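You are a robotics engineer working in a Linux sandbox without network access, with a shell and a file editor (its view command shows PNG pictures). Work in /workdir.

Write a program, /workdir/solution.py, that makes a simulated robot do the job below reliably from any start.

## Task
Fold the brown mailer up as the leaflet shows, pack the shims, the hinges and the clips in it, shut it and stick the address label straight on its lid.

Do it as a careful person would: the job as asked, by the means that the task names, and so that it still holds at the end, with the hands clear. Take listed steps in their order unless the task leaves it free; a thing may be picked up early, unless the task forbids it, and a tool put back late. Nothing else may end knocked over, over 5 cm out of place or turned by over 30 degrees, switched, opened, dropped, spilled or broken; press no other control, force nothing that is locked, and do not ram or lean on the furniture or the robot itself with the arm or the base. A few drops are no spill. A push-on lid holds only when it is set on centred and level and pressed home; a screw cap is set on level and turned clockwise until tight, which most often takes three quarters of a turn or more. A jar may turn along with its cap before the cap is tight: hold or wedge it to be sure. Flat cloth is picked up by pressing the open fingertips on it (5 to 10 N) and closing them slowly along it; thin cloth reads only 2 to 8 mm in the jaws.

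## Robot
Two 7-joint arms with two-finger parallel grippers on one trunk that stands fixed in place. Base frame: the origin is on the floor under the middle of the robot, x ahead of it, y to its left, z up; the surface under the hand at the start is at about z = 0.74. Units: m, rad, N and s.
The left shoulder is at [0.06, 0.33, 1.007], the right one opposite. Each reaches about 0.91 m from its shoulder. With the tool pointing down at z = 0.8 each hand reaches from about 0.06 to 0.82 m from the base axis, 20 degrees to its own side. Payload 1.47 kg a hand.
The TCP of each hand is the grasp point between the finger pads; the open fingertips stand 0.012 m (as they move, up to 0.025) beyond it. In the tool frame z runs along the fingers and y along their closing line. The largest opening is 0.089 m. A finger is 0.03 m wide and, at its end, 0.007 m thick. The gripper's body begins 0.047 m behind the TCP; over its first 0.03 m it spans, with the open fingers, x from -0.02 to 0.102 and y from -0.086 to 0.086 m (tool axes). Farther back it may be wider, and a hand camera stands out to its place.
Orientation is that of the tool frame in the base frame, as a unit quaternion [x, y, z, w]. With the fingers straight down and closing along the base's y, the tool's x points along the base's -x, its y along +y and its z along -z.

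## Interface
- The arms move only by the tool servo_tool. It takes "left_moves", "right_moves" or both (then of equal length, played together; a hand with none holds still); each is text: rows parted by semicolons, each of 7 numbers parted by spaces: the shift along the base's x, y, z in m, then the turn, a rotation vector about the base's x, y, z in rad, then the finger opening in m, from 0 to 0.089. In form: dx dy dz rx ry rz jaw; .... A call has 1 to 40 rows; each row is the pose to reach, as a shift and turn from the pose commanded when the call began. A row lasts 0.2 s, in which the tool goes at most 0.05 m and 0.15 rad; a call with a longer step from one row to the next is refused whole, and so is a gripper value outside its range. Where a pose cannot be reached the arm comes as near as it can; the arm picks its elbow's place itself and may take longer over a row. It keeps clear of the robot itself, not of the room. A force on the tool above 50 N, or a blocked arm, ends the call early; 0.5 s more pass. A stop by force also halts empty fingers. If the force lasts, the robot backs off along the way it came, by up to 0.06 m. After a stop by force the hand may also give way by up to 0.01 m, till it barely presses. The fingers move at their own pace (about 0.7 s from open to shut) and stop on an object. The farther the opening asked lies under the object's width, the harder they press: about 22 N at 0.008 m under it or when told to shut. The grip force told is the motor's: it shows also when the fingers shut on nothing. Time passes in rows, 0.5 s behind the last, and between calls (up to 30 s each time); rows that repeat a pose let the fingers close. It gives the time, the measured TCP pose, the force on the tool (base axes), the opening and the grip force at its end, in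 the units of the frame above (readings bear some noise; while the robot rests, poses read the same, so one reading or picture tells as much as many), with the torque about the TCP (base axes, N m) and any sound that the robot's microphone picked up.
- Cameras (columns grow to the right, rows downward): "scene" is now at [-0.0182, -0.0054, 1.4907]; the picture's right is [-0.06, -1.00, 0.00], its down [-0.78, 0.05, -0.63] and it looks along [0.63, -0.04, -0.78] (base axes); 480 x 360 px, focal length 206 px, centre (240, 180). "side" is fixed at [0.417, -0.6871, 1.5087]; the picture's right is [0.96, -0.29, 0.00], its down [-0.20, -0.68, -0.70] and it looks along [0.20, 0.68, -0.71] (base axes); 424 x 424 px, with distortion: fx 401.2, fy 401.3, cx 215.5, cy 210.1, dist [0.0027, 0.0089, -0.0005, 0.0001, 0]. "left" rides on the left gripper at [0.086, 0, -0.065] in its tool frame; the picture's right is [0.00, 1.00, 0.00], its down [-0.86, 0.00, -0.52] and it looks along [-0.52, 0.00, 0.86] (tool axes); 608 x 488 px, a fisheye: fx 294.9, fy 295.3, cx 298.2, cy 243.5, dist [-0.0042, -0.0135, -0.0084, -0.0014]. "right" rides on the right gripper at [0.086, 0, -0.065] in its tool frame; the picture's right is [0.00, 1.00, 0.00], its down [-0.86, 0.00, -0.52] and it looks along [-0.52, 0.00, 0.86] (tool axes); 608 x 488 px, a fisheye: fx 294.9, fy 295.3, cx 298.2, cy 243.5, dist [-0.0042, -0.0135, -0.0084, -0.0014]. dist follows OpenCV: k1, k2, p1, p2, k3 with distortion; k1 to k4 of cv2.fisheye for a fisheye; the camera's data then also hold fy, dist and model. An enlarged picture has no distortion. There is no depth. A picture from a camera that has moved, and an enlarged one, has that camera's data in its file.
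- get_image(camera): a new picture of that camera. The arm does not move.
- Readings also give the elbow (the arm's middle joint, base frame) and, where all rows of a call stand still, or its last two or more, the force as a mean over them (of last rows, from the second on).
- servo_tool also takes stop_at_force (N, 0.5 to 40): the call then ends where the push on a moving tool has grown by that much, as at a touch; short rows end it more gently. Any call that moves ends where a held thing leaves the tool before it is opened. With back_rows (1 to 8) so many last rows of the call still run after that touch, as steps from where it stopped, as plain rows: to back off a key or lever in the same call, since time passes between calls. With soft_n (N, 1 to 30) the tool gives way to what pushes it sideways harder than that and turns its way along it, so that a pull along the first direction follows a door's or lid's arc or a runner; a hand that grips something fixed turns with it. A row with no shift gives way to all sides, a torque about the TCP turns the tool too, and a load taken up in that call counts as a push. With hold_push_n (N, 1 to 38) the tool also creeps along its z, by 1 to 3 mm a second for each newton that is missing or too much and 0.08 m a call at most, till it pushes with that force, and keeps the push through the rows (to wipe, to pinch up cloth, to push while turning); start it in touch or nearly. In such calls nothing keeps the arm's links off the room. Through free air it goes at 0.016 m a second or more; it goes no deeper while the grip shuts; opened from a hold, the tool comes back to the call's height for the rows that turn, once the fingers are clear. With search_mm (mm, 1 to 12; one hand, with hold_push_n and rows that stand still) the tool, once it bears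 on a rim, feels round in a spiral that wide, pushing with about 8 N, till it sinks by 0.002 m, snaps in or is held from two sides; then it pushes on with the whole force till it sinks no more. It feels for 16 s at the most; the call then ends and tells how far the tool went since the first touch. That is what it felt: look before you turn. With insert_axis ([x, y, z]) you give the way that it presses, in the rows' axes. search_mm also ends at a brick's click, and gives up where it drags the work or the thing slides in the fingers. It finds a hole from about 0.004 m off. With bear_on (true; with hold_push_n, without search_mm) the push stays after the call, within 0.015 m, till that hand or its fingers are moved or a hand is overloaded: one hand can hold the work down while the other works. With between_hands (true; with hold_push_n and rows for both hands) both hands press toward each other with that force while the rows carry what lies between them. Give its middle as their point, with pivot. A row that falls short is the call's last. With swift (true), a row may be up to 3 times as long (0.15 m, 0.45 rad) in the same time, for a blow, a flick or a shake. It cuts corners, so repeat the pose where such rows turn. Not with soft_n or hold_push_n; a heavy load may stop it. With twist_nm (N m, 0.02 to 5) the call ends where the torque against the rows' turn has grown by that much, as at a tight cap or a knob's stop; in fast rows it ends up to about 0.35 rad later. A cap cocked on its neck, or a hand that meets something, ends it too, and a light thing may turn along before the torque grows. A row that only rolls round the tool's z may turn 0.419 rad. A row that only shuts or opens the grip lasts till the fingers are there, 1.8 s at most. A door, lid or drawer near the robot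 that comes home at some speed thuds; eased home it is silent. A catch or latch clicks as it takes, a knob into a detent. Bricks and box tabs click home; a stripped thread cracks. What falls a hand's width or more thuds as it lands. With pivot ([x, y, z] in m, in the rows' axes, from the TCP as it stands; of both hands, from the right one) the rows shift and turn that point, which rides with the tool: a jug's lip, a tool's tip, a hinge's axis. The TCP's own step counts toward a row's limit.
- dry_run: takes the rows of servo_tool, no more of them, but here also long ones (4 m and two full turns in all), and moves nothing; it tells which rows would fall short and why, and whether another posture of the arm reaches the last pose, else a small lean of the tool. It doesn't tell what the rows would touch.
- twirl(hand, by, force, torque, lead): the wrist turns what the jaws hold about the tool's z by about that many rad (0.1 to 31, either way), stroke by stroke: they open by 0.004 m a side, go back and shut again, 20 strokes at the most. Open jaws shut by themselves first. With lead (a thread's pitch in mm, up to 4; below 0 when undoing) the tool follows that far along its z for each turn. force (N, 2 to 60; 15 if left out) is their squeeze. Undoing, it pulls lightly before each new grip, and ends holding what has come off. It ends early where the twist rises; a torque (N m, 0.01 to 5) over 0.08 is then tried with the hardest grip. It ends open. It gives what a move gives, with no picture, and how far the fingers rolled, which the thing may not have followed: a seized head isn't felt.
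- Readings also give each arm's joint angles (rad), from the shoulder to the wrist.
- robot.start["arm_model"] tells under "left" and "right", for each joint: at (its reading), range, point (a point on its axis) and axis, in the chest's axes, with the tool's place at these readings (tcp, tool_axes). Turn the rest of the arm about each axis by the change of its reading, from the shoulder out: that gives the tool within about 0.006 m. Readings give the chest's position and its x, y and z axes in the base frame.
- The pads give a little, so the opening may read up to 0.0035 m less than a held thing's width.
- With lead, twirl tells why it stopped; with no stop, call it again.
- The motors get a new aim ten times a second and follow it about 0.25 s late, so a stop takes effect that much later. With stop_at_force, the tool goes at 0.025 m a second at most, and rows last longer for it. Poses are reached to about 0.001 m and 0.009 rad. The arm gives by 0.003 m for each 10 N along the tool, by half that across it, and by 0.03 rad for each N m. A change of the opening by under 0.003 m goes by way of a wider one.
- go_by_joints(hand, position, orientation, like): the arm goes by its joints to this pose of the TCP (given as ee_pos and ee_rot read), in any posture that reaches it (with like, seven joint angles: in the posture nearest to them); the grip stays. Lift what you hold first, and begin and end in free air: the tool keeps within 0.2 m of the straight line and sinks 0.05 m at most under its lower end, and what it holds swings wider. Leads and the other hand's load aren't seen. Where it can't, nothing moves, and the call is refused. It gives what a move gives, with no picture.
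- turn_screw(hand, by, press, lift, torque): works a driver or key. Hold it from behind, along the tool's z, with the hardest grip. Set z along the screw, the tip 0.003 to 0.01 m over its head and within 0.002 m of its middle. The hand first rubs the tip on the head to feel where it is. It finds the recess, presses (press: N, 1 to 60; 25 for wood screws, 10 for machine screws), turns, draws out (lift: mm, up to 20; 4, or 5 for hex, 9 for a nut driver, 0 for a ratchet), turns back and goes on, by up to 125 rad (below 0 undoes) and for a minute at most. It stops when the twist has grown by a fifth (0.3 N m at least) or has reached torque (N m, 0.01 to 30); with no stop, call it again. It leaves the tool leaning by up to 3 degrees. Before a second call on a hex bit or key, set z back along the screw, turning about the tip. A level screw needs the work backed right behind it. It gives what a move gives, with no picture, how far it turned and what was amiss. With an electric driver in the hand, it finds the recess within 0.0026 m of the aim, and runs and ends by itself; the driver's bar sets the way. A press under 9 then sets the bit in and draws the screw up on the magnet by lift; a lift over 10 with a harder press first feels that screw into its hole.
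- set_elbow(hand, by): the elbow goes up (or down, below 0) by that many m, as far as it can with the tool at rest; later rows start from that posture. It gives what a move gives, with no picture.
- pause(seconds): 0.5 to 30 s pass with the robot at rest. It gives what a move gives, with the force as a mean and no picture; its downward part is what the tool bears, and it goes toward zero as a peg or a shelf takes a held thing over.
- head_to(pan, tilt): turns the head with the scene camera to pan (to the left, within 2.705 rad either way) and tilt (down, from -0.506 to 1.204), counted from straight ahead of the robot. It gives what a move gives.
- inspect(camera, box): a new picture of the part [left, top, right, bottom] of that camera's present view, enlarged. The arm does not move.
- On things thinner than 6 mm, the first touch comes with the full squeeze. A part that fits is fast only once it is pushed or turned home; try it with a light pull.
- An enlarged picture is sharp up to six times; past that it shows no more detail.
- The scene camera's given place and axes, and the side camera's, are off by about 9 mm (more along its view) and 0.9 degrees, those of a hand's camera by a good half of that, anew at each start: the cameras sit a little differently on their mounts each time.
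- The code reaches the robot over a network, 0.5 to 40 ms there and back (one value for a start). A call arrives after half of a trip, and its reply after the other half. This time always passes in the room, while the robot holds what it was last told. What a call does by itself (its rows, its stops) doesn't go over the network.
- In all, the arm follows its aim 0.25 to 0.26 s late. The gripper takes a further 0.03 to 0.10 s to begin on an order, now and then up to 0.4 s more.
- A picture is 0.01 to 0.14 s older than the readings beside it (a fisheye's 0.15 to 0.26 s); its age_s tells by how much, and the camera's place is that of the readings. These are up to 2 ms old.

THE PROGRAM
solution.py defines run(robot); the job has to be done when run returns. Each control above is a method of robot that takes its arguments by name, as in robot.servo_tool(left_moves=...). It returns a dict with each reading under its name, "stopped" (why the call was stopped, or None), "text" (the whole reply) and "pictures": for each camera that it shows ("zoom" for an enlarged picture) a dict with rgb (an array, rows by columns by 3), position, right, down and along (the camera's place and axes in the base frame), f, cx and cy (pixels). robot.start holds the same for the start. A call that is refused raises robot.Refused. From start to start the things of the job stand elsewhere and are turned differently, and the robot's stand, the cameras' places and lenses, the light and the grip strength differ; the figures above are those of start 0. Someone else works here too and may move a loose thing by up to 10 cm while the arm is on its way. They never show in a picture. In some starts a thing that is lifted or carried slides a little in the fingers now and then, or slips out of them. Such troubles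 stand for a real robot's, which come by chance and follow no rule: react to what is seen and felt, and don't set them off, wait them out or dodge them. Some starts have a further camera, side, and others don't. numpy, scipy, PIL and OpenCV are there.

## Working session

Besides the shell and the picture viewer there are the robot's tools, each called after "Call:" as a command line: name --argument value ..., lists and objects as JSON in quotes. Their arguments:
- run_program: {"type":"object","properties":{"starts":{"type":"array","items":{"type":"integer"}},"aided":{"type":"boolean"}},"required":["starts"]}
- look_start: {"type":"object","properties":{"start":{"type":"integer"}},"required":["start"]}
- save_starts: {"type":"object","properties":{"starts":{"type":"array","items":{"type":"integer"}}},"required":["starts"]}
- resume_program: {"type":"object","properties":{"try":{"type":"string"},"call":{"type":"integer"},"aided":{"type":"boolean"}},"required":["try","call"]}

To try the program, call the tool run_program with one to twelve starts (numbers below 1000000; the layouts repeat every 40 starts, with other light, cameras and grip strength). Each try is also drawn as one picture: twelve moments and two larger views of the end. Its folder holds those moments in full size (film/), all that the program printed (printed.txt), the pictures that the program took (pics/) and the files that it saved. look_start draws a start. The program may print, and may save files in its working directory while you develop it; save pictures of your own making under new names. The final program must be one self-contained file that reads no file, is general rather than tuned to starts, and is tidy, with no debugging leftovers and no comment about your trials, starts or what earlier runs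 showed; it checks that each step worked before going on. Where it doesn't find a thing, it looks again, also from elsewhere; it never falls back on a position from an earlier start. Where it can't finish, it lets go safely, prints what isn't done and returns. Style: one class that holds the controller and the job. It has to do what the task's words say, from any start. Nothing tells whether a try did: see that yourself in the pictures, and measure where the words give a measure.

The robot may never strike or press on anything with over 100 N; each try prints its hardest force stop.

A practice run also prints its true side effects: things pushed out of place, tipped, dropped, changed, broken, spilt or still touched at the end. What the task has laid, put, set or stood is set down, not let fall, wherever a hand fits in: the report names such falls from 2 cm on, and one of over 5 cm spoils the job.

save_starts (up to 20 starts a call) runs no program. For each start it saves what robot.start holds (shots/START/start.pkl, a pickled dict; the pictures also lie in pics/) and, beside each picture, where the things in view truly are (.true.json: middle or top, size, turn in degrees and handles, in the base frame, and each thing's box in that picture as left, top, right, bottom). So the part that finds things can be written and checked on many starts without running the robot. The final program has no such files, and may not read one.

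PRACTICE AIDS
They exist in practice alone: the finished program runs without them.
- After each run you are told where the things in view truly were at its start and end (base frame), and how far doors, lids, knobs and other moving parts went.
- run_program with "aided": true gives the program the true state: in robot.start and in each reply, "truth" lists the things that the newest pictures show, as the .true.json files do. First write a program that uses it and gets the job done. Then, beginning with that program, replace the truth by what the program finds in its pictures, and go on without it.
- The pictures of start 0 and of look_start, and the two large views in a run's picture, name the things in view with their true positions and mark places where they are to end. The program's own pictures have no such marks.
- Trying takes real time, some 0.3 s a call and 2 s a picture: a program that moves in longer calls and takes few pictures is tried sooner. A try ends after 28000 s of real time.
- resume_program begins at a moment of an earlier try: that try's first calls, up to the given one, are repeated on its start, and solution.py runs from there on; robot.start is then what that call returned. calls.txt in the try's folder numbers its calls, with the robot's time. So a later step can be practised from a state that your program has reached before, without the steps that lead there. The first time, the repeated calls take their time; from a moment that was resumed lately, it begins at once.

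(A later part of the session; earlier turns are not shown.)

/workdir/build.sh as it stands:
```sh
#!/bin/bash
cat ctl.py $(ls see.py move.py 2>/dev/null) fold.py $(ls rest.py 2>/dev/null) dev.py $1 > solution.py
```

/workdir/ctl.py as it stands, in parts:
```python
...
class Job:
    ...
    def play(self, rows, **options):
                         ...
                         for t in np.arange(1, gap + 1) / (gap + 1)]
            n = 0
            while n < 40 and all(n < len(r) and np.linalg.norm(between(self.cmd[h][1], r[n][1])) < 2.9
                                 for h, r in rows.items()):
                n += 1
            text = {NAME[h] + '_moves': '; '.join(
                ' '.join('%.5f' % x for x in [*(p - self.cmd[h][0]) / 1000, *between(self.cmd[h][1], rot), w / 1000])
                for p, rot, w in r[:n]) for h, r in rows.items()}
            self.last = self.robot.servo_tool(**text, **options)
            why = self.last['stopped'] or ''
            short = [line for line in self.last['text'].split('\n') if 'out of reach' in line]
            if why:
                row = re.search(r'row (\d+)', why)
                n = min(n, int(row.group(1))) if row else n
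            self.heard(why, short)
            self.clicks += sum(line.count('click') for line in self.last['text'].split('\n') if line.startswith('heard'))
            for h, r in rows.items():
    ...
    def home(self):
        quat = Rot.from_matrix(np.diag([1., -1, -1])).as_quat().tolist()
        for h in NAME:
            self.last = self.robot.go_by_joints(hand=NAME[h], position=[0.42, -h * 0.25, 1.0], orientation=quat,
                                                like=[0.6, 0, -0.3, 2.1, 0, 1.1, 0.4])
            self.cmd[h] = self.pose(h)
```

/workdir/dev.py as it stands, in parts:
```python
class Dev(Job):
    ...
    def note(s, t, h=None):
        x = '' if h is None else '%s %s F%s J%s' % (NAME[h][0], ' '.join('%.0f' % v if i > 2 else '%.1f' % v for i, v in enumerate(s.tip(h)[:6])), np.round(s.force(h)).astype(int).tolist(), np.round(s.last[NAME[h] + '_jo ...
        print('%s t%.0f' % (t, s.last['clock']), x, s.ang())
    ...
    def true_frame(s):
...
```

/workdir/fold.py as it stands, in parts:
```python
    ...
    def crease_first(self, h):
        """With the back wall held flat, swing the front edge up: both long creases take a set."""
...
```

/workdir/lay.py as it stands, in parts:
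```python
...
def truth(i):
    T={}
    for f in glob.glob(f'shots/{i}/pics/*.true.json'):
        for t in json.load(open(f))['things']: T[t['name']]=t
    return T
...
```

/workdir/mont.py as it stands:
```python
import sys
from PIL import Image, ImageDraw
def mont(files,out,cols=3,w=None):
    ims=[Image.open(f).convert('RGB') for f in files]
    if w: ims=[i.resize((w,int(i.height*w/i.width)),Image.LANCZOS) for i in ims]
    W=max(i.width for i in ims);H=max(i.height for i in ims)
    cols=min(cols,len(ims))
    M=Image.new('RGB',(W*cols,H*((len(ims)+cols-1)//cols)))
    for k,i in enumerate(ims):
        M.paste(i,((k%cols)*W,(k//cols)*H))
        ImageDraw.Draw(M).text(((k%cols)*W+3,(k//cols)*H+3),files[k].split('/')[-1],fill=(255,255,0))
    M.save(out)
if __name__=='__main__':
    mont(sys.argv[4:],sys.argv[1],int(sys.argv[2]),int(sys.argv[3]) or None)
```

Call:
resume_program --try "056_start0" --call 161 --aided true

```text
start 0: the program crashed; ended at 343 s after 29 calls; force stops 1, the hardest at 57 N; side effects: parcel flap is still touched; parcel lid is still touched; picture: runs/057_start0/film.png
truly, at the start (base frame, m): brown mailer middle [0.518, -0.03, 0.741], turned -86.0 degrees; shims middle [0.638, 0.327, 0.748], turned 102.0 degrees; brown mailer inside top [0.522, -0.029, 0.743], turned -86.0 degrees; hinges middle [0.754, 0.154, 0.748], turned -61.0 degrees; clips middle [0.505, 0.257, 0.748], turned -161.0 degrees; address label middle [0.646, -0.402, 0.815], turned -117.0 degrees; brown mailer left inner wall middle [0.501, 0.182, 0.741], turned to 0.0 degrees (shut 90.0, open 0.0); brown mailer left wall top middle [0.504, 0.144, 0.741], turned to 0.0 degrees (shut 90.0, open 0.0); brown mailer left outer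 wall middle [0.507, 0.104, 0.741], turned to -0.0 degrees (shut 90.0, open 0.0); brown mailer left front ear middle [0.419, 0.083, 0.741], turned to -0.0 degrees (shut 90.0, open 0.0); brown mailer right front ear middle [0.437, -0.156, 0.741], turned to -0.0 degrees (shut 90.0, open 0.0); brown mailer left back ear middle [0.598, 0.096, 0.741], turned to 0.0 degrees (shut 90.0, open 0.0); brown mailer right outer wall middle [0.528, -0.164, 0.741], turned to -0.0 degrees (shut 90.0, open 0.0); brown mailer right wall top middle [0.531, -0.203, 0.741], turned to 0.0 degrees (shut 90.0, open 0.0); brown mailer front wall middle [0.427, -0.037, 0.741], turned to 0.0 degrees (shut 90.0, open 0.0); brown mailer right inner wall middle [0.534, -0.242, 0.741], turned to 0.0 degrees (shut 90.0, open 0.0)
truly, at the end (base frame, m): brown mailer middle [0.468, 0.031, 0.742], turned -91.0 degrees; shims middle [0.47, 0.03, 0.783], turned 90.0 degrees; brown mailer inside top [0.472, 0.031, 0.743], turned -91.0 degrees; hinges middle [0.47, 0.031, 0.767], turned -90.0 degrees; clips middle [0.473, 0.031, 0.751], turned 0.0 degrees; address label middle [0.646, -0.402, 0.815], turned -117.0 degrees; brown mailer tuck flap middle [0.467, 0.031, 0.892], turned to 119.3 degrees (shut 90.0, open 0.0); brown mailer lid middle [0.505, 0.03, 0.865], turned to 17.1 degrees (shut 90.0, open 0.0); brown mailer left lid wing middle [0.482, 0.125, 0.856], turned to 74.5 degrees (shut 90.0, open 0.0); brown mailer right lid wing middle [0.48, -0.063, 0.856], turned to 76.1 degrees (shut 90.0, open 0.0); brown mailer left wall top middle [0.469, 0.126, 0.813], turned to 94.9 degrees (shut 90.0, open 0.0); brown mailer right wall top middle [0.467, -0.064, 0.813], turned to 94.9 degrees (shut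 90.0, open 0.0); brown mailer back wall middle [0.523, 0.03, 0.778], turned to 91.0 degrees (shut 90.0, open 0.0); brown mailer front wall middle [0.411, 0.032, 0.777], turned to 88.3 degrees (shut 90.0, open 0.0); brown mailer left inner wall middle [0.469, 0.123, 0.778], turned to 85.3 degrees (shut 90.0, open 0.0); brown mailer right inner wall middle [0.467, -0.061, 0.778], turned to 85.4 degrees (shut 90.0, open 0.0)
truly, parts that move: brown mailer left inner wall turns from 90 (shut) to 0 (open) degrees: 0 at the start, 0 to 109 on the way, 85.3 at the end; brown mailer left wall top turns from 90 (shut) to 0 (open) degrees: 0 at the start, 0 to 98.8 on the way, 94.9 at the end; brown mailer left outer wall turns from 90 (shut) to 0 (open) degrees: -0 at the start, -0 to 90.3 on the way, 89.6 at the end; brown mailer left front ear turns from 90 (shut) to 0 (open) degrees: -0 at the start, -0 to 90 on the way, 89.5 at the end; brown mailer right front ear turns from 90 (shut) to 0 (open) degrees: -0 at the start, -0 to 90 on the way, 89.5 at the end; brown mailer left back ear turns from 90 (shut) to 0 (open) degrees: 0 at the start, 0 to 90 on the way, 89.5 at the end; brown mailer right outer wall turns from 90 (shut) to 0 (open) degrees: -0 at the start, -0 to 90.3 on the way, 89.6 at the end; brown mailer right wall top turns from 90 (shut) to 0 (open) degrees: 0 at the start, 0 to 95.1 on the way, 94.9 at the end
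-0.7, 0.9, 0.4] b(-147,-343 y-91 t0) Rliwi=76 Lliwi=75 Lin=97 Lto=82
above t311 l 0.3 0.5 41.5 -90 -1 -0 F[1, 0, -2] J[-0.8, 0.9, -0.4] b(0,0 y0 t0) Lin=97 Lto=82
set t312 l 0.5 -0.4 25.4 -90 -1 -0 F[0, 0, 3] J[-0.8, 0.9, -0.4] b(0,0 y0 t0) Lin=97 Lto=82
packed t315 l 229.2 -35.0 114.2 -90 -1 -0 F[-1, -1, -1] J[-0.7, 1.0, -0.9] b(0,0 y0 t0) Lto=82 Lin=97 Lliwi=75 Rliwi=76 li=-38
hinges [0.491, 0.028, 0.767] -91.0
picked w54.1 t321 l -0.0 0.9 7.2 -90 0 -0 F[0, 0, 0] J[-0.7, 0.9, 0.2] b(-128,-443 y-91 t0) Rliwi=76 tuF=59 li=-38
above t327 l -0.0 0.7 57.2 -90 -0 -0 F[0, -1, -2] J[-0.8, 1.0, -0.5] b(0,0 y0 t0) Lto=82 Lin=97 li=-38
set t328 l -0.3 -0.3 42.8 -90 -0 -0 F[0, 0, -2] J[-0.8, 1.0, -0.4] b(0,0 y0 t0) Lin=97 Lto=82
packed t330 l 229.7 -36.1 114.6 -90 -0 -0 F[-1, -1, 0] J[-0.7, 1.0, -0.9] b(0,0 y0 t0) Lto=82 Lin=97 Lliwi=75 Rliwi=76 li=-38
shims [0.491, 0.027, 0.783] 89.0
behind t336 r 0.6 152.2 166.9 -90 0 0 F[0, 0, 0] J[0.4, 1.3, -1.2] b(0,0 y0 t0) tuF=59 li=-38 Rliwi=76 Lliwi=75 Lto=82 Lin=97
wings in t339 r -2.4 9.4 152.6 -90 -1 -18 F[-1, 7, 18] J[0.4, 1.5, -1.1] b(-2,-15 y1 t0) tuF=68 li=19 Lliwi=75 Rliwi=76
gable t342 r -1.9 3.8 148.8 -90 -1 21 F[7, -5, 29] J[-0.1, 0.6, -0.7] b(-2,-20 y0 t0) tuF=110 li=19 Lliwi=75 Rliwi=76
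   ! ['stops so far: 1, the hardest at 57 N'] stopped in row 6 (right hand): the force on the tool passed its limit  []
Traceback (most recent call last):
  File "solution.py", line 521, in run
    s.shut(R)
    ~~~~~~^^^
  File "solution.py", line 428, in shut
    self.go({h: [both(t, 116, 36, 40) for t in (52, 57, 62)]}, speed=8, turn=5)
    ~~~~~~~^^^^^^^^^^^^^^^^^^^^^^^^^^^^^^^^^^^^^^^^^^^^^^^^^^^^^^^^^^^^^^^^^^^^
  File "solution.py", line 474, in go
    else: Job.go(s, moves, **k)
          ~~~~~~^^^^^^^^^^^^^^^
  File "solution.py", line 135, in go
    return self.play({h: r + r[-1:] * rest for h, r in rows.items()}, **options)
           ~~~~~~~~~^^^^^^^^^^^^^^^^^^^^^^^^^^^^^^^^^^^^^^^^^^^^^^^^^^^^^^^^^^^^
  File "solution.py", line 170, in play
    raise Trouble('a move was cut short: ' + (why or short[0]))
<run_path>.Trouble: a move was cut short: stopped in row 6 (right hand): the force on the tool passed its limit at 57 N (the readings are from after the stop); the commanded pose is now the measured one
```

```bash
cd /workdir && d=runs/057_start0; ls $d/film | tail -3; python3 mont.py tmp/m.png 2 600 $(ls $d/pics/*zoom.png | tail -1) $(ls $d/film/* | tail -1); cat lay.py; python3 -c "
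from lay import truth
for i in range(40):
    t=truth(i); m=t['brown mailer']; print(i, [round(1000*x) for x in m['centre'][:2]], m['yaw'], end=' | ')
"; tail -30 $d/calls.txt | tr '\n' ';' | sed 's/ servo_tool//g'
```

```text
09_328s.png
10_332s.png
11_343s.png
import json,glob,numpy as np,cv2
half=[(0,-127.3),(94.5,-127.3),(121,-124),(145,-110),(145,-58),(170,-56),(248,-49),(248,49),(170,56),(145,58),(145,110),(121,124),(95,127),(128,151),(149.5,176),(149.5,206.5),(87.5,228.5),(82.5,280),(62,300.8),(0,300.8)]
OUT=np.array(half+[(-u,v) for u,v in half[::-1]])
def truth(i):
    T={}
    for f in glob.glob(f'shots/{i}/pics/*.true.json'):
        for t in json.load(open(f))['things']: T[t['name']]=t
    return T
def place(P,c,y):
    y=np.radians(y); return np.array(c[:2])+P@np.array([[np.cos(y),np.sin(y)],[-np.sin(y),np.cos(y)]])/1000
def box(a,b): return np.array([(-a,-b),(a,-b),(a,b),(-a,b)])/2
if __name__=='__main__':
    ims=[]
    for i in range(40):
        T=truth(i); im=np.full((165,250,3),255,np.uint8)
        px=lambda Q: np.int32(np.stack([125-Q[:,1]*190,165-(Q[:,0]-0.15)*190],1))
        for x in (0.3,0.5,0.7,0.9): cv2.polylines(im,[px(np.array([(x,-1),(x,1)]))],0,(225,225,225))
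        cv2.line(im,(125,0),(125,165),(225,225,225))
        m=T['brown mailer']; cv2.fillPoly(im,[px(place(OUT,m['centre'],m['yaw']))],(90,150,200))
        for n,s,col in (('shims',(110,54),(0,160,0)),('hinges',(100,50),(0,0,220)),('clips',(95,52),(220,60,0)),('address label',(90,70),(0,0,0))):
            if n in T: cv2.fillPoly(im,[px(place(box(*s),T[n]['centre'],T[n]['yaw']))],col)
        if 'address label' in T: cv2.polylines(im,[px(place(box(120,118)+[0,48],T['address label']['centre'],T['address label']['yaw']))],1,(0,0,0))
        cv2.putText(im,str(i),(3,15),0,0.5,(0,0,0)); cv2.rectangle(im,(0,0),(249,164),(0,0,0)); ims.append(im)
    cv2.imwrite('tmp/m.png',np.vstack([np.hstack(ims[k:k+5]) for k in range(0,40,5)]))
0 [518, -30] -86.0 | 1 [441, -175] -66.0 | 2 [502, 4] -99.0 | 3 [559, 29] -80.0 | 4 [555, -30] -60.0 | 5 [462, -40] -90.0 | 6 [554, -75] -103.0 | 7 [465, 26] -74.0 | 8 [492, -65] -65.0 | 9 [520, -72] -85.0 | 10 [524, -39] -94.0 | 11 [560, 43] -86.0 | 12 [557, -55] -177.0 | 13 [459, -137] -117.0 | 14 [478, -45] -93.0 | 15 [483, -174] -58.0 | 16 [540, -94] 85.0 | 17 [572, 43] -93.0 | 18 [423, 8] -90.0 | 19 [471, -8] -90.0 | 20 [506, -119] -85.0 | 21 [524, -14] -117.0 | 22 [667, -91] 94.0 | 23 [429, 35] -90.0 | 24 [579, -105] -57.0 | 25 [469, -57] -103.0 | 26 [551, -129] -121.0 | 27 [466, -85] -62.0 | 28 [542, 37] -64.0 | 29 [442, -34] -101.0 | 30 [504, 70] -114.0 | 31 [504, 55] -89.0 | 32 [468, -67] -120.0 | 33 [598, -147] -31.0 | 34 [472, 8] -87.0 | 35 [453, -132] -108.0 | 36 [441, 20] -103.0 | 37 [639, -150] 111.0 | 38 [526, -40] -42.0 | 39 [501, -113] -60.0 | 161 274.2 s;162 275.7 s;163 278.6 s;164 283.1 s;165 284.0 s;166 284.7 s;167 289.3 s;168 292.8 s;169 294.1 s;170 296.8 s;171 301.8 s;172 303.5 s;173 304.9 s;174 305.6 s;175 310.9 s;176 312.2 s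;177 315.1 s;178 319.0 s;179 320.7 s;180 321.4 s;181 326.7 s;182 328.0 s;183 330.5 s;184 332.4 s;185 332.4 s get_image;186 332.4 s inspect;187 335.5 s;188 339.1 s;189 341.8 s;190 343.4 s;
```

View /workdir/tmp/m.png

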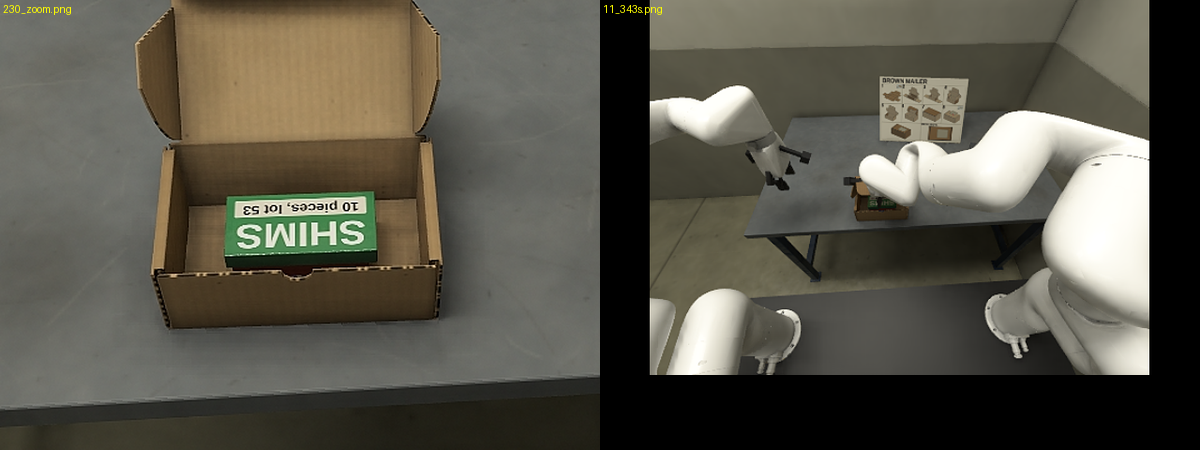

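```bash
cd /workdir && cat e1.py; cat > e2.py <<'E'
def run(robot):
    s=Dev(robot); s.home(); s.last=robot.get_image(camera='scene'); s.last={**robot.pause(seconds=0.5)}; s.true_frame()
    s.crease_first(L)
    s.last=robot.pause(seconds=1); s.note('rest')
E
./build.sh e2.py
```

```text
def run(robot):
    s=Dev(robot); s.true_frame(); start=s.place.copy()
    P={L:np.array([145+8,56.6+15.5,-1.8,0,0,0,0,0,0]),R:np.array([145+8,-56.6-15.5,-1.8,0,0,0,0,0,0])}
    way=lambda h,g,z: D(u=P[h][0]+g,v=P[h][1]+np.sign(P[h][1])*g,z=z,a=0,w=0)
    s.go({h:[way(h,6,50),way(h,6,4)] for h in NAME}); s.go({h:[way(h,6,-1.8),way(h,0,-1.8)] for h in NAME},speed=2.5); s.note('in',L); s.note('in',R)
    goal=np.array([495,30,-90]); rows={L:[],R:[]}
    for t in np.linspace(0,1,9)[1:]:
        s.frame(start+(goal-start)*t)
        for h in NAME: rows[h].append((*s.tool(h,P[h]),0))
    s.play(rows); s.note('moved',L); s.note('moved',R)
    s.go({h:[way(h,3,1),way(h,3,70)] for h in NAME}); s.zoom((0,0,0),600); s.note('free'); s.true_frame()
    s.crease_first(L)
    s.press(R,u=203,v=0,a=90,w=76,lu=-10,depth=15)
    s.go({L:D(u=150,v=60,z=140,a=-120,lu=-30,lv=0,ox=0,oy=0)})
    s.raise_back(L); s.zoom((0,0,50),500); s.note('back')
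    s.fold_ear(L,1); s.raise_front(L); s.zoom((0,0,50),500); s.note('front'); s.fold_ear(L,-1); s.zoom((0,0,50),500); s.note('ears')
    s.let_go(R,100); s.zoom((0,0,50),500); s.true_frame()
    s.press(L,u=203,v=0,a=90,w=76,lu=-10,depth=15)
    s.go({R:D(u=200,v=-40,z=110,a=-90,lu=-20)})
    s.fold_ear(R,-1); s.fold_ear(R,1); s.zoom((0,0,50),500); s.note('ears')
```

Call:
run_program --starts '[2,5,45,10,14,34]' --aided true

```text
start 2: the program ran to its end; ended at 34 s after 17 calls; force stops 0; side effects: none; picture: runs/058_start2/film.png
truly, at the start (base frame, m): brown mailer middle [0.502, 0.004, 0.741], turned -99.0 degrees; shims middle [0.434, 0.283, 0.748], turned 84.0 degrees; brown mailer inside top [0.506, 0.003, 0.743], turned -99.0 degrees; hinges middle [0.641, 0.218, 0.748], turned -131.0 degrees; clips middle [0.654, 0.333, 0.748], turned 174.0 degrees; address label middle [0.549, -0.426, 0.815], turned -71.0 degrees; brown mailer right wall top middle [0.476, -0.168, 0.741], turned to 0.0 degrees (shut 90.0, open 0.0); brown mailer right outer wall middle [0.482, -0.129, 0.741], turned to -0.0 degrees (shut 90.0, open 0.0); brown mailer right front ear middle [0.395, -0.101, 0.741], turned to -0.0 degrees (shut 90.0, open 0.0); brown mailer right inner wall middle [0.47, -0.206, 0.741], turned to 0.0 degrees (shut 90.0, open 0.0); brown mailer right back ear middle [0.573, -0.128, 0.741], turned to 0.0 degrees (shut 90.0, open 0.0); brown mailer left front ear middle [0.431, 0.136, 0.741], turned to -0.0 degrees (shut 90.0, open 0.0); brown mailer front wall middle [0.412, 0.018, 0.741], turned to 0.0 degrees (shut 90.0, open 0.0); brown mailer left inner wall middle [0.534, 0.214, 0.741], turned to 0.0 degrees (shut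 90.0, open 0.0); brown mailer left wall top middle [0.528, 0.176, 0.741], turned to 0.0 degrees (shut 90.0, open 0.0); brown mailer back wall middle [0.593, -0.01, 0.741], turned to -0.0 degrees (shut 90.0, open 0.0)
truly, at the end (base frame, m): brown mailer middle [0.504, 0.004, 0.756], turned -99.0 degrees; shims middle [0.434, 0.283, 0.748], turned 84.0 degrees; brown mailer inside top [0.508, 0.003, 0.756], turned -99.0 degrees; hinges middle [0.641, 0.218, 0.748], turned -131.0 degrees; clips middle [0.654, 0.333, 0.748], turned 174.0 degrees; address label middle [0.549, -0.426, 0.815], turned -71.0 degrees; brown mailer back wall middle [0.592, -0.01, 0.742], turned to 14.8 degrees (shut 90.0, open 0.0); brown mailer lid middle [0.681, -0.024, 0.742], turned to 0.3 degrees (shut 90.0, open 0.0); brown mailer front wall middle [0.423, 0.016, 0.792], turned to 22.7 degrees (shut 90.0, open 0.0); brown mailer left back ear middle [0.609, 0.109, 0.742], turned to 0.1 degrees (shut 90.0, open 0.0); brown mailer right back ear middle [0.573, -0.128, 0.742], turned to 0.1 degrees (shut 90.0, open 0.0); brown mailer left lid wing middle [0.698, 0.089, 0.742], turned to 0.1 degrees (shut 90.0, open 0.0); brown mailer right lid wing middle [0.663, -0.136, 0.742], turned to 0.2 degrees (shut 90.0, open 0.0); brown mailer left front ear middle [0.442, 0.134, 0.792], turned to -0.0 degrees (shut 90.0, open 0.0); brown mailer tuck flap middle [0.766, -0.037, 0.742], turned to -0.0 degrees (shut 90.0, open 0.0); brown mailer left outer wall middle [0.524, 0.136, 0.757], turned to 0.9 degrees (shut 90.0, open 0.0)
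truly, parts that move: brown mailer right wall top turns from 90 (shut) to 0 (open) degrees: 0 at the start, 0 to 0 on the way, 0 at the end; brown mailer right outer wall turns from 90 (shut) to 0 (open) degrees: -0 at the start, -0 to 2.2 on the way, 0.9 at the end; brown mailer right front ear turns from 90 (shut) to 0 (open) degrees: -0 at the start, -0.3 to -0 on the way, -0.3 at the end; brown mailer right inner wall turns from 90 (shut) to 0 (open) degrees: 0 at the start, 0 to 0 on the way, 0 at the end; brown mailer right back ear turns from 90 (shut) to 0 (open) degrees: 0 at the start, 0 to 0.1 on the way, 0.1 at the end; brown mailer left front ear turns from 90 (shut) to 0 (open) degrees: -0 at the start, -0 to -0 on the way, -0 at the end; brown mailer front wall turns from 90 (shut) to 0 (open) degrees: 0 at the start, 0 to 50.2 on the way, 22.7 at the end; brown mailer left inner wall turns from 90 (shut) to 0 (open) degrees: 0 at the start, 0 to 0 on the way, 0 at the end
press t19 r 1.0 108.0 2.9 0 -1 1 F[1, 2, 25] J[-0.0, 0.8, 0.7] b(-0,-0 y-0 t0)
touch t22 l -21.8 -127.7 0.4 -175 -0 0 F[0, -2, 4] J[0.0, 0.5, -2.4] b(-0,-0 y-0 t0)
yaw t25 l -21.9 -127.6 10.5 -181 -12 -1 F[0, -4, 0] J[0.4, 0.4, -3.0] b(-0,-0 y-0 t3) B=3
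swung t28 l -22.9 -6.1 164.5 -181 -25 14 F[0, -3, 2] J[0.0, 0.4, -2.8] b(-0,21 y-0 t51) B=51 F=50
rest t34  b(-0,2 y-0 t15) B=15 F=23

start 5: the program ran to its end; ended at 33 s after 18 calls; force stops 0; side effects: none; picture: runs/058_start5/film.png
truly, at the start (base frame, m): brown mailer middle [0.462, -0.04, 0.741], turned -90.0 degrees; shims middle [0.462, 0.384, 0.748], turned 4.0 degrees; brown mailer inside top [0.466, -0.04, 0.743], turned -90.0 degrees; hinges middle [0.659, 0.213, 0.748], turned -133.0 degrees; clips middle [0.629, 0.334, 0.748], turned -154.0 degrees; address label middle [0.569, -0.427, 0.815], turned -93.0 degrees; brown mailer left inner wall middle [0.461, 0.173, 0.741], turned to 0.0 degrees (shut 90.0, open 0.0); brown mailer left wall top middle [0.461, 0.134, 0.741], turned to 0.0 degrees (shut 90.0, open 0.0); brown mailer left outer wall middle [0.461, 0.095, 0.741], turned to -0.0 degrees (shut 90.0, open 0.0); brown mailer right front ear middle [0.373, -0.16, 0.741], turned to -0.0 degrees (shut 90.0, open 0.0); brown mailer left front ear middle [0.371, 0.079, 0.741], turned to -0.0 degrees (shut 90.0, open 0.0); brown mailer front wall middle [0.371, -0.04, 0.741], turned to 0.0 degrees (shut 90.0, open 0.0); brown mailer left back ear middle [0.552, 0.08, 0.741], turned to 0.0 degrees (shut 90.0, open 0.0); brown mailer right outer wall middle [0.463, -0.174, 0.741], turned to -0.0 degrees (shut 90.0, open 0.0); brown mailer right wall top middle [0.463, -0.214, 0.741], turned to 0.0 degrees (shut 90.0, open 0.0); brown mailer right inner wall middle [0.463, -0.253, 0.741], turned to 0.0 degrees (shut 90.0, open 0.0)
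truly, at the end (base frame, m): brown mailer middle [0.464, -0.04, 0.756], turned -90.0 degrees; shims middle [0.462, 0.384, 0.748], turned 4.0 degrees; brown mailer inside top [0.469, -0.04, 0.757], turned -90.0 degrees; hinges middle [0.659, 0.213, 0.748], turned -133.0 degrees; clips middle [0.629, 0.334, 0.748], turned -154.0 degrees; address label middle [0.569, -0.427, 0.815], turned -93.0 degrees; brown mailer back wall middle [0.554, -0.039, 0.742], turned to 15.1 degrees (shut 90.0, open 0.0); brown mailer lid middle [0.644, -0.039, 0.742], turned to 0.3 degrees (shut 90.0, open 0.0); brown mailer front wall middle [0.382, -0.04, 0.792], turned to 21.5 degrees (shut 90.0, open 0.0); brown mailer left back ear middle [0.552, 0.08, 0.742], turned to 0.1 degrees (shut 90.0, open 0.0); brown mailer right back ear middle [0.553, -0.159, 0.742], turned to 0.1 degrees (shut 90.0, open 0.0); brown mailer left lid wing middle [0.643, 0.075, 0.742], turned to 0.1 degrees (shut 90.0, open 0.0); brown mailer right lid wing middle [0.644, -0.153, 0.742], turned to 0.2 degrees (shut 90.0, open 0.0); brown mailer left front ear middle [0.383, 0.08, 0.792], turned to -0.1 degrees (shut 90.0, open 0.0); brown mailer tuck flap middle [0.73, -0.039, 0.742], turned to -0.0 degrees (shut 90.0, open 0.0); brown mailer left outer wall middle [0.464, 0.095, 0.757], turned to 1.0 degrees (shut 90.0, open 0.0)
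truly, parts that move: brown mailer left inner wall turns from 90 (shut) to 0 (open) degrees: 0 at the start, 0 to 0 on the way, 0 at the end; brown mailer left wall top turns from 90 (shut) to 0 (open) degrees: 0 at the start, 0 to 0 on the way, 0 at the end; brown mailer left outer wall turns from 90 (shut) to 0 (open) degrees: -0 at the start, -0 to 2.3 on the way, 1 at the end; brown mailer right front ear turns from 90 (shut) to 0 (open) degrees: -0 at the start, -0.5 to -0 on the way, -0.5 at the end; brown mailer left front ear turns from 90 (shut) to 0 (open) degrees: -0 at the start, -0.1 to -0 on the way, -0.1 at the end; brown mailer front wall turns from 90 (shut) to 0 (open) degrees: 0 at the start, 0 to 48.9 on the way, 21.5 at the end; brown mailer left back ear turns from 90 (shut) to 0 (open) degrees: 0 at the start, 0 to 0.1 on the way, 0.1 at the end; brown mailer right outer wall turns from 90 (shut) to 0 (open) degrees: -0 at the start, -0 to -0 on the way, -0 at the end
press t18 r -0.6 109.3 3.0 0 -0 1 F[-1, 1, 26] J[-0.0, 0.7, 0.5] b(0,-0 y-0 t0)
touch t22 l -21.5 -127.6 0.4 -175 0 -0 F[0, -2, 1] J[-0.1, 0.5, -2.0] b(0,-0 y-0 t0)
yaw t24 l -21.1 -127.4 10.4 -181 -12 -0 F[-1, -5, 0] J[0.2, 0.3, -2.5] b(0,-0 y-0 t3) B=3
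swung t28 l -21.2 -7.1 163.6 -181 -25 14 F[1, -4, 2] J[0.5, 0.3, -2.8] b(0,21 y-0 t51) B=51 F=49
rest t33  b(0,2 y-0 t15) B=15 F=22

start 45: the program ran to its end; ended at 34 s after 19 calls; force stops 0; side effects: none; picture: runs/058_start45/film.png
truly, at the start (base frame, m): brown mailer middle [0.462, -0.04, 0.741], turned -90.0 degrees; shims middle [0.462, 0.384, 0.748], turned 4.0 degrees; brown mailer inside top [0.466, -0.04, 0.743], turned -90.0 degrees; hinges middle [0.659, 0.213, 0.748], turned -133.0 degrees; clips middle [0.629, 0.334, 0.748], turned -154.0 degrees; address label middle [0.569, -0.427, 0.815], turned -93.0 degrees; brown mailer right outer wall middle [0.463, -0.174, 0.741], turned to -0.0 degrees (shut 90.0, open 0.0); brown mailer right wall top middle [0.463, -0.214, 0.741], turned to 0.0 degrees (shut 90.0, open 0.0); brown mailer right front ear middle [0.373, -0.16, 0.741], turned to -0.0 degrees (shut 90.0, open 0.0); brown mailer right inner wall middle [0.463, -0.253, 0.741], turned to 0.0 degrees (shut 90.0, open 0.0); brown mailer right back ear middle [0.553, -0.159, 0.741], turned to 0.0 degrees (shut 90.0, open 0.0); brown mailer left inner wall middle [0.461, 0.173, 0.741], turned to 0.0 degrees (shut 90.0, open 0.0); brown mailer front wall middle [0.371, -0.04, 0.741], turned to 0.0 degrees (shut 90.0, open 0.0); brown mailer left wall top middle [0.461, 0.134, 0.741], turned to 0.0 degrees (shut 90.0, open 0.0); brown mailer back wall middle [0.554, -0.04, 0.741], turned to -0.0 degrees (shut 90.0, open 0.0); brown mailer left outer wall middle [0.461, 0.095, 0.741], turned to -0.0 degrees (shut 90.0, open 0.0)
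truly, at the end (base frame, m): brown mailer middle [0.462, -0.04, 0.742], turned -90.0 degrees; shims middle [0.462, 0.384, 0.748], turned 4.0 degrees; brown mailer inside top [0.466, -0.04, 0.743], turned -90.0 degrees; hinges middle [0.659, 0.213, 0.748], turned -133.0 degrees; clips middle [0.629, 0.334, 0.748], turned -154.0 degrees; address label middle [0.569, -0.427, 0.815], turned -93.0 degrees; brown mailer back wall middle [0.554, -0.04, 0.742], turned to -0.0 degrees (shut 90.0, open 0.0); brown mailer lid middle [0.644, -0.039, 0.742], turned to 0.1 degrees (shut 90.0, open 0.0); brown mailer left back ear middle [0.552, 0.08, 0.742], turned to 0.1 degrees (shut 90.0, open 0.0); brown mailer right back ear middle [0.553, -0.159, 0.742], turned to 0.1 degrees (shut 90.0, open 0.0); brown mailer front wall middle [0.372, -0.04, 0.749], turned to 12.4 degrees (shut 90.0, open 0.0); brown mailer left lid wing middle [0.643, 0.074, 0.742], turned to 0.1 degrees (shut 90.0, open 0.0); brown mailer right lid wing middle [0.643, -0.153, 0.742], turned to 0.1 degrees (shut 90.0, open 0.0); brown mailer tuck flap middle [0.73, -0.039, 0.742], turned to -0.0 degrees (shut 90.0, open 0.0); brown mailer left outer wall middle [0.462, 0.095, 0.742], turned to 0.1 degrees (shut 90.0, open 0.0); brown mailer left front ear middle [0.372, 0.079, 0.749], turned to -0.0 degrees (shut 90.0, open 0.0)
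truly, parts that move: brown mailer right outer wall turns from 90 (shut) to 0 (open) degrees: -0 at the start, -0 to 0.2 on the way, 0.2 at the end; brown mailer right wall top turns from 90 (shut) to 0 (open) degrees: 0 at the start, 0 to 0 on the way, 0 at the end; brown mailer right front ear turns from 90 (shut) to 0 (open) degrees: -0 at the start, -0 to -0 on the way, 0 at the end; brown mailer right inner wall turns from 90 (shut) to 0 (open) degrees: 0 at the start, 0 to 0 on the way, 0 at the end; brown mailer right back ear turns from 90 (shut) to 0 (open) degrees: 0 at the start, 0 to 0.1 on the way, 0.1 at the end; brown mailer left inner wall turns from 90 (shut) to 0 (open) degrees: 0 at the start, 0 to 0 on the way, 0 at the end; brown mailer front wall turns from 90 (shut) to 0 (open) degrees: 0 at the start, 0 to 12.4 on the way, 12.4 at the end; brown mailer left wall top turns from 90 (shut) to 0 (open) degrees: 0 at the start, 0 to 0 on the way, 0 at the end
press t18 r -0.0 108.3 2.9 0 -0 1 F[1, 0, 26] J[-0.0, 0.7, 0.5] b(0,-0 y-0 t0)
touch t23 l -21.4 -128.6 0.2 -175 -0 -0 F[0, -5, 4] J[-0.1, 0.5, -2.0] b(0,-0 y-0 t0)
yaw t25 l -20.7 -128.0 10.4 -181 -11 -1 F[0, -8, 0] J[0.2, 0.3, -2.5] b(0,-0 y-0 t0)
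swung t29 l -20.4 -4.3 162.4 -181 -25 14 F[0, 1, 1] J[0.5, 0.3, -2.8] b(0,-0 y-0 t0) F=12
rest t34  b(0,-0 y-0 t0) F=12

start 10: the program ran to its end; ended at 35 s after 19 calls; force stops 0; side effects: none; picture: runs/058_start10/film.png
truly, at the start (base frame, m): brown mailer middle [0.524, -0.039, 0.741], turned -94.0 degrees; shims middle [0.746, 0.29, 0.748], turned -176.0 degrees; brown mailer inside top [0.528, -0.04, 0.743], turned -94.0 degrees; hinges middle [0.728, 0.181, 0.748], turned 8.0 degrees; clips middle [0.586, 0.325, 0.748], turned 40.0 degrees; address label middle [0.673, -0.361, 0.815], turned -105.0 degrees; brown mailer right front ear middle [0.427, -0.153, 0.741], turned to -0.0 degrees (shut 90.0, open 0.0); brown mailer right outer wall middle [0.516, -0.173, 0.741], turned to -0.0 degrees (shut 90.0, open 0.0); brown mailer front wall middle [0.433, -0.033, 0.741], turned to -0.0 degrees (shut 90.0, open 0.0); brown mailer right wall top middle [0.513, -0.213, 0.741], turned to 0.0 degrees (shut 90.0, open 0.0); brown mailer right inner wall middle [0.51, -0.251, 0.741], turned to 0.0 degrees (shut 90.0, open 0.0); brown mailer right back ear middle [0.606, -0.165, 0.741], turned to 0.0 degrees (shut 90.0, open 0.0); brown mailer back wall middle [0.616, -0.045, 0.741], turned to -0.0 degrees (shut 90.0, open 0.0); brown mailer left front ear middle [0.442, 0.086, 0.741], turned to -0.0 degrees (shut 90.0, open 0.0); brown mailer left inner wall middle [0.538, 0.173, 0.741], turned to 0.0 degrees (shut 90.0, open 0.0); brown mailer left wall top middle [0.536, 0.134, 0.741], turned to 0.0 degrees (shut 90.0, open 0.0)
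truly, at the end (base frame, m): brown mailer middle [0.527, -0.039, 0.758], turned -94.0 degrees; shims middle [0.746, 0.29, 0.748], turned -176.0 degrees; brown mailer inside top [0.532, -0.04, 0.759], turned -94.0 degrees; hinges middle [0.728, 0.181, 0.748], turned 8.0 degrees; clips middle [0.586, 0.325, 0.748], turned 40.0 degrees; address label middle [0.673, -0.361, 0.815], turned -105.0 degrees; brown mailer back wall middle [0.616, -0.045, 0.742], turned to 17.2 degrees (shut 90.0, open 0.0); brown mailer lid middle [0.706, -0.051, 0.742], turned to 0.3 degrees (shut 90.0, open 0.0); brown mailer front wall middle [0.446, -0.034, 0.796], turned to 20.0 degrees (shut 90.0, open 0.0); brown mailer right back ear middle [0.607, -0.165, 0.742], turned to 0.1 degrees (shut 90.0, open 0.0); brown mailer left back ear middle [0.623, 0.074, 0.742], turned to 0.1 degrees (shut 90.0, open 0.0); brown mailer right lid wing middle [0.698, -0.165, 0.742], turned to 0.2 degrees (shut 90.0, open 0.0); brown mailer left lid wing middle [0.713, 0.062, 0.742], turned to 0.1 degrees (shut 90.0, open 0.0); brown mailer left front ear middle [0.455, 0.085, 0.796], turned to 0.1 degrees (shut 90.0, open 0.0); brown mailer tuck flap middle [0.792, -0.057, 0.742], turned to -0.0 degrees (shut 90.0, open 0.0); brown mailer right outer wall middle [0.519, -0.174, 0.759], turned to 1.0 degrees (shut 90.0, open 0.0)
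truly, parts that move: brown mailer right front ear turns from 90 (shut) to 0 (open) degrees: -0 at the start, -0 to -0 on the way, -0 at the end; brown mailer right outer wall turns from 90 (shut) to 0 (open) degrees: -0 at the start, -0 to 2.1 on the way, 1 at the end; brown mailer front wall turns from 90 (shut) to 0 (open) degrees: -0 at the start, -0.5 to 41.9 on the way, 20 at the end; brown mailer right wall top turns from 90 (shut) to 0 (open) degrees: 0 at the start, 0 to 0 on the way, 0 at the end; brown mailer right inner wall turns from 90 (shut) to 0 (open) degrees: 0 at the start, 0 to 0 on the way, 0 at the end; brown mailer right back ear turns from 90 (shut) to 0 (open) degrees: 0 at the start, 0 to 0.1 on the way, 0.1 at the end; brown mailer back wall turns from 90 (shut) to 0 (open) degrees: -0 at the start, -0 to 54.9 on the way, 17.2 at the end; brown mailer left front ear turns from 90 (shut) to 0 (open) degrees: -0 at the start, -0 to 0.1 on the way, 0.1 at the end
press t18 r -0.1 108.4 2.9 0 -0 1 F[0, 0, 23] J[-0.0, 0.8, 0.5] b(-0,-0 y-0 t0)
touch t24 l -21.8 -127.2 0.1 -176 0 0 F[1, -4, 2] J[-0.1, 0.6, -2.2] b(-0,-0 y-0 t0)
yaw t27 l -21.5 -127.0 10.1 -181 -12 -1 F[-1, -6, -1] J[0.2, 0.4, -2.6] b(-0,1 y-0 t3) B=3
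swung t30 l -21.1 -4.4 164.4 -181 -25 14 F[-1, -2, 2] J[0.4, 0.4, -3.0] b(0,25 y-0 t55) B=55 F=42
rest t35  b(-0,3 y-0 t17) B=17 F=20

start 14: the program ran to its end; ended at 34 s after 18 calls; force stops 0; side effects: none; picture: runs/058_start14/film.png
truly, at the start (base frame, m): brown mailer middle [0.478, -0.045, 0.741], turned -93.0 degrees; shims middle [0.501, 0.381, 0.748], turned -60.0 degrees; brown mailer inside top [0.482, -0.045, 0.743], turned -93.0 degrees; hinges middle [0.719, 0.188, 0.748], turned 131.0 degrees; clips middle [0.596, 0.261, 0.748], turned 164.0 degrees; address label middle [0.431, -0.406, 0.815], turned -88.0 degrees; brown mailer left inner wall middle [0.489, 0.167, 0.741], turned to 0.0 degrees (shut 90.0, open 0.0); brown mailer left wall top middle [0.487, 0.129, 0.741], turned to 0.0 degrees (shut 90.0, open 0.0); brown mailer left outer wall middle [0.485, 0.09, 0.741], turned to -0.0 degrees (shut 90.0, open 0.0); brown mailer left front ear middle [0.394, 0.08, 0.741], turned to -0.0 degrees (shut 90.0, open 0.0); brown mailer right front ear middle [0.381, -0.159, 0.741], turned to -0.0 degrees (shut 90.0, open 0.0); brown mailer left back ear middle [0.574, 0.07, 0.741], turned to 0.0 degrees (shut 90.0, open 0.0); brown mailer front wall middle [0.387, -0.04, 0.741], turned to -0.0 degrees (shut 90.0, open 0.0); brown mailer right outer wall middle [0.47, -0.179, 0.741], turned to -0.0 degrees (shut 90.0, open 0.0); brown mailer right wall top middle [0.468, -0.218, 0.741], turned to 0.0 degrees (shut 90.0, open 0.0); brown mailer right inner wall middle [0.466, -0.257, 0.741], turned to 0.0 degrees (shut 90.0, open 0.0)
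truly, at the end (base frame, m): brown mailer middle [0.48, -0.045, 0.759], turned -93.0 degrees; shims middle [0.501, 0.381, 0.748], turned -60.0 degrees; brown mailer inside top [0.484, -0.046, 0.759], turned -93.0 degrees; hinges middle [0.719, 0.188, 0.748], turned 131.0 degrees; clips middle [0.596, 0.261, 0.748], turned 164.0 degrees; address label middle [0.431, -0.406, 0.815], turned -88.0 degrees; brown mailer back wall middle [0.569, -0.05, 0.742], turned to 17.6 degrees (shut 90.0, open 0.0); brown mailer lid middle [0.658, -0.055, 0.742], turned to 0.2 degrees (shut 90.0, open 0.0); brown mailer front wall middle [0.399, -0.041, 0.797], turned to 19.4 degrees (shut 90.0, open 0.0); brown mailer right back ear middle [0.56, -0.17, 0.742], turned to 0.2 degrees (shut 90.0, open 0.0); brown mailer left back ear middle [0.574, 0.069, 0.742], turned to 0.1 degrees (shut 90.0, open 0.0); brown mailer right lid wing middle [0.651, -0.169, 0.742], turned to 0.2 degrees (shut 90.0, open 0.0); brown mailer left lid wing middle [0.664, 0.058, 0.742], turned to 0.1 degrees (shut 90.0, open 0.0); brown mailer left front ear middle [0.406, 0.079, 0.797], turned to 0.0 degrees (shut 90.0, open 0.0); brown mailer tuck flap middle [0.744, -0.06, 0.742], turned to -0.0 degrees (shut 90.0, open 0.0); brown mailer right outer wall middle [0.472, -0.18, 0.759], turned to 0.9 degrees (shut 90.0, open 0.0)
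truly, parts that move: brown mailer left inner wall turns from 90 (shut) to 0 (open) degrees: 0 at the start, 0 to 0 on the way, 0 at the end; brown mailer left wall top turns from 90 (shut) to 0 (open) degrees: 0 at the start, 0 to 0 on the way, 0 at the end; brown mailer left outer wall turns from 90 (shut) to 0 (open) degrees: -0 at the start, -0 to -0 on the way, -0 at the end; brown mailer left front ear turns from 90 (shut) to 0 (open) degrees: -0 at the start, -0 to -0 on the way, 0 at the end; brown mailer right front ear turns from 90 (shut) to 0 (open) degrees: -0 at the start, -0 to -0 on the way, 0 at the end; brown mailer left back ear turns from 90 (shut) to 0 (open) degrees: 0 at the start, -0.8 to 0.1 on the way, 0.1 at the end; brown mailer front wall turns from 90 (shut) to 0 (open) degrees: -0 at the start, -0.1 to 42.4 on the way, 19.4 at the end; brown mailer right outer wall turns from 90 (shut) to 0 (open) degrees: -0 at the start, -0 to 2.5 on the way, 0.9 at the end
press t18 r 0.7 107.6 2.7 0 -0 1 F[2, 0, 26] J[-0.0, 0.7, 0.6] b(0,0 y0 t0)
touch t23 l -21.3 -127.5 0.2 -176 -0 0 F[1, -3, 0] J[-0.1, 0.5, -2.1] b(0,0 y0 t0)
yaw t26 l -21.5 -127.5 10.6 -181 -12 -1 F[-1, -8, 0] J[0.3, 0.3, -2.6] b(0,0 y0 t3) B=3
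swung t29 l -20.8 -3.4 165.3 -181 -25 14 F[0, -3, 2] J[0.5, 0.3, -2.9] b(-0,24 y0 t56) B=55 F=42
rest t34  b(0,2 y0 t18) B=18 F=19

start 34: the program ran to its end; ended at 33 s after 18 calls; force stops 0; side effects: none; picture: runs/058_start34/film.png
truly, at the start (base frame, m): brown mailer middle [0.472, 0.008, 0.741], turned -87.0 degrees; shims middle [0.44, 0.359, 0.748], turned -11.0 degrees; brown mailer inside top [0.476, 0.009, 0.743], turned -87.0 degrees; hinges middle [0.766, 0.353, 0.748], turned 0.0 degrees; clips middle [0.625, 0.336, 0.748], turned -27.0 degrees; address label middle [0.536, -0.357, 0.815], turned -79.0 degrees; brown mailer left inner wall middle [0.462, 0.221, 0.741], turned to 0.0 degrees (shut 90.0, open 0.0); brown mailer left wall top middle [0.463, 0.182, 0.741], turned to 0.0 degrees (shut 90.0, open 0.0); brown mailer left outer wall middle [0.465, 0.143, 0.741], turned to -0.0 degrees (shut 90.0, open 0.0); brown mailer right outer wall middle [0.479, -0.126, 0.741], turned to -0.0 degrees (shut 90.0, open 0.0); brown mailer right wall top middle [0.481, -0.165, 0.741], turned to 0.0 degrees (shut 90.0, open 0.0); brown mailer right front ear middle [0.388, -0.116, 0.741], turned to -0.0 degrees (shut 90.0, open 0.0); brown mailer right inner wall middle [0.483, -0.204, 0.741], turned to 0.0 degrees (shut 90.0, open 0.0); brown mailer left back ear middle [0.556, 0.132, 0.741], turned to 0.0 degrees (shut 90.0, open 0.0); brown mailer left front ear middle [0.376, 0.123, 0.741], turned to -0.0 degrees (shut 90.0, open 0.0); brown mailer right back ear middle [0.568, -0.107, 0.741], turned to 0.0 degrees (shut 90.0, open 0.0)
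truly, at the end (base frame, m): brown mailer middle [0.475, 0.009, 0.759], turned -87.0 degrees; shims middle [0.44, 0.359, 0.748], turned -11.0 degrees; brown mailer inside top [0.479, 0.009, 0.759], turned -87.0 degrees; hinges middle [0.766, 0.353, 0.748], turned 0.0 degrees; clips middle [0.625, 0.336, 0.748], turned -27.0 degrees; address label middle [0.536, -0.357, 0.815], turned -79.0 degrees; brown mailer back wall middle [0.564, 0.013, 0.742], turned to 17.7 degrees (shut 90.0, open 0.0); brown mailer lid middle [0.654, 0.017, 0.742], turned to 0.3 degrees (shut 90.0, open 0.0); brown mailer front wall middle [0.394, 0.005, 0.798], turned to 19.4 degrees (shut 90.0, open 0.0); brown mailer left back ear middle [0.557, 0.132, 0.742], turned to 0.1 degrees (shut 90.0, open 0.0); brown mailer right back ear middle [0.568, -0.107, 0.742], turned to 0.1 degrees (shut 90.0, open 0.0); brown mailer left lid wing middle [0.648, 0.131, 0.742], turned to 0.1 degrees (shut 90.0, open 0.0); brown mailer right lid wing middle [0.658, -0.096, 0.742], turned to 0.2 degrees (shut 90.0, open 0.0); brown mailer left front ear middle [0.389, 0.125, 0.797], turned to -0.0 degrees (shut 90.0, open 0.0); brown mailer tuck flap middle [0.74, 0.021, 0.742], turned to -0.0 degrees (shut 90.0, open 0.0); brown mailer left outer wall middle [0.469, 0.143, 0.759], turned to 0.9 degrees (shut 90.0, open 0.0)
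truly, parts that move: brown mailer left inner wall turns from 90 (shut) to 0 (open) degrees: 0 at the start, 0 to 0 on the way, 0 at the end; brown mailer left wall top turns from 90 (shut) to 0 (open) degrees: 0 at the start, 0 to 0 on the way, 0 at the end; brown mailer left outer wall turns from 90 (shut) to 0 (open) degrees: -0 at the start, -0 to 0.9 on the way, 0.9 at the end; brown mailer right outer wall turns from 90 (shut) to 0 (open) degrees: -0 at the start, -0 to 2.2 on the way, 2.2 at the end; brown mailer right wall top turns from 90 (shut) to 0 (open) degrees: 0 at the start, 0 to 0 on the way, 0 at the end; brown mailer right front ear turns from 90 (shut) to 0 (open) degrees: -0 at the start, -0 to -0 on the way, 0 at the end; brown mailer right inner wall turns from 90 (shut) to 0 (open) degrees: 0 at the start, 0 to 0 on the way, 0 at the end; brown mailer left back ear turns from 90 (shut) to 0 (open) degrees: 0 at the start, 0 to 0.1 on the way, 0.1 at the end
press t18 r -0.3 108.2 2.8 0 -0 1 F[1, 1, 23] J[-0.1, 0.8, 0.6] b(0,-0 y0 t0)
touch t22 l -19.7 -127.5 0.4 -176 0 0 F[0, -2, 1] J[-0.0, 0.5, -2.1] b(0,-0 y0 t0)
yaw t25 l -20.5 -127.8 9.5 -181 -12 -0 F[-1, -7, 1] J[0.4, 0.3, -2.6] b(0,-0 y0 t3)
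swung t28 l -20.1 -5.6 163.4 -181 -25 14 F[0, -2, 3] J[0.6, 0.3, -2.9] b(-0,25 y0 t56) B=56 F=39
rest t33  b(-0,3 y0 t18) B=18 F=19
```

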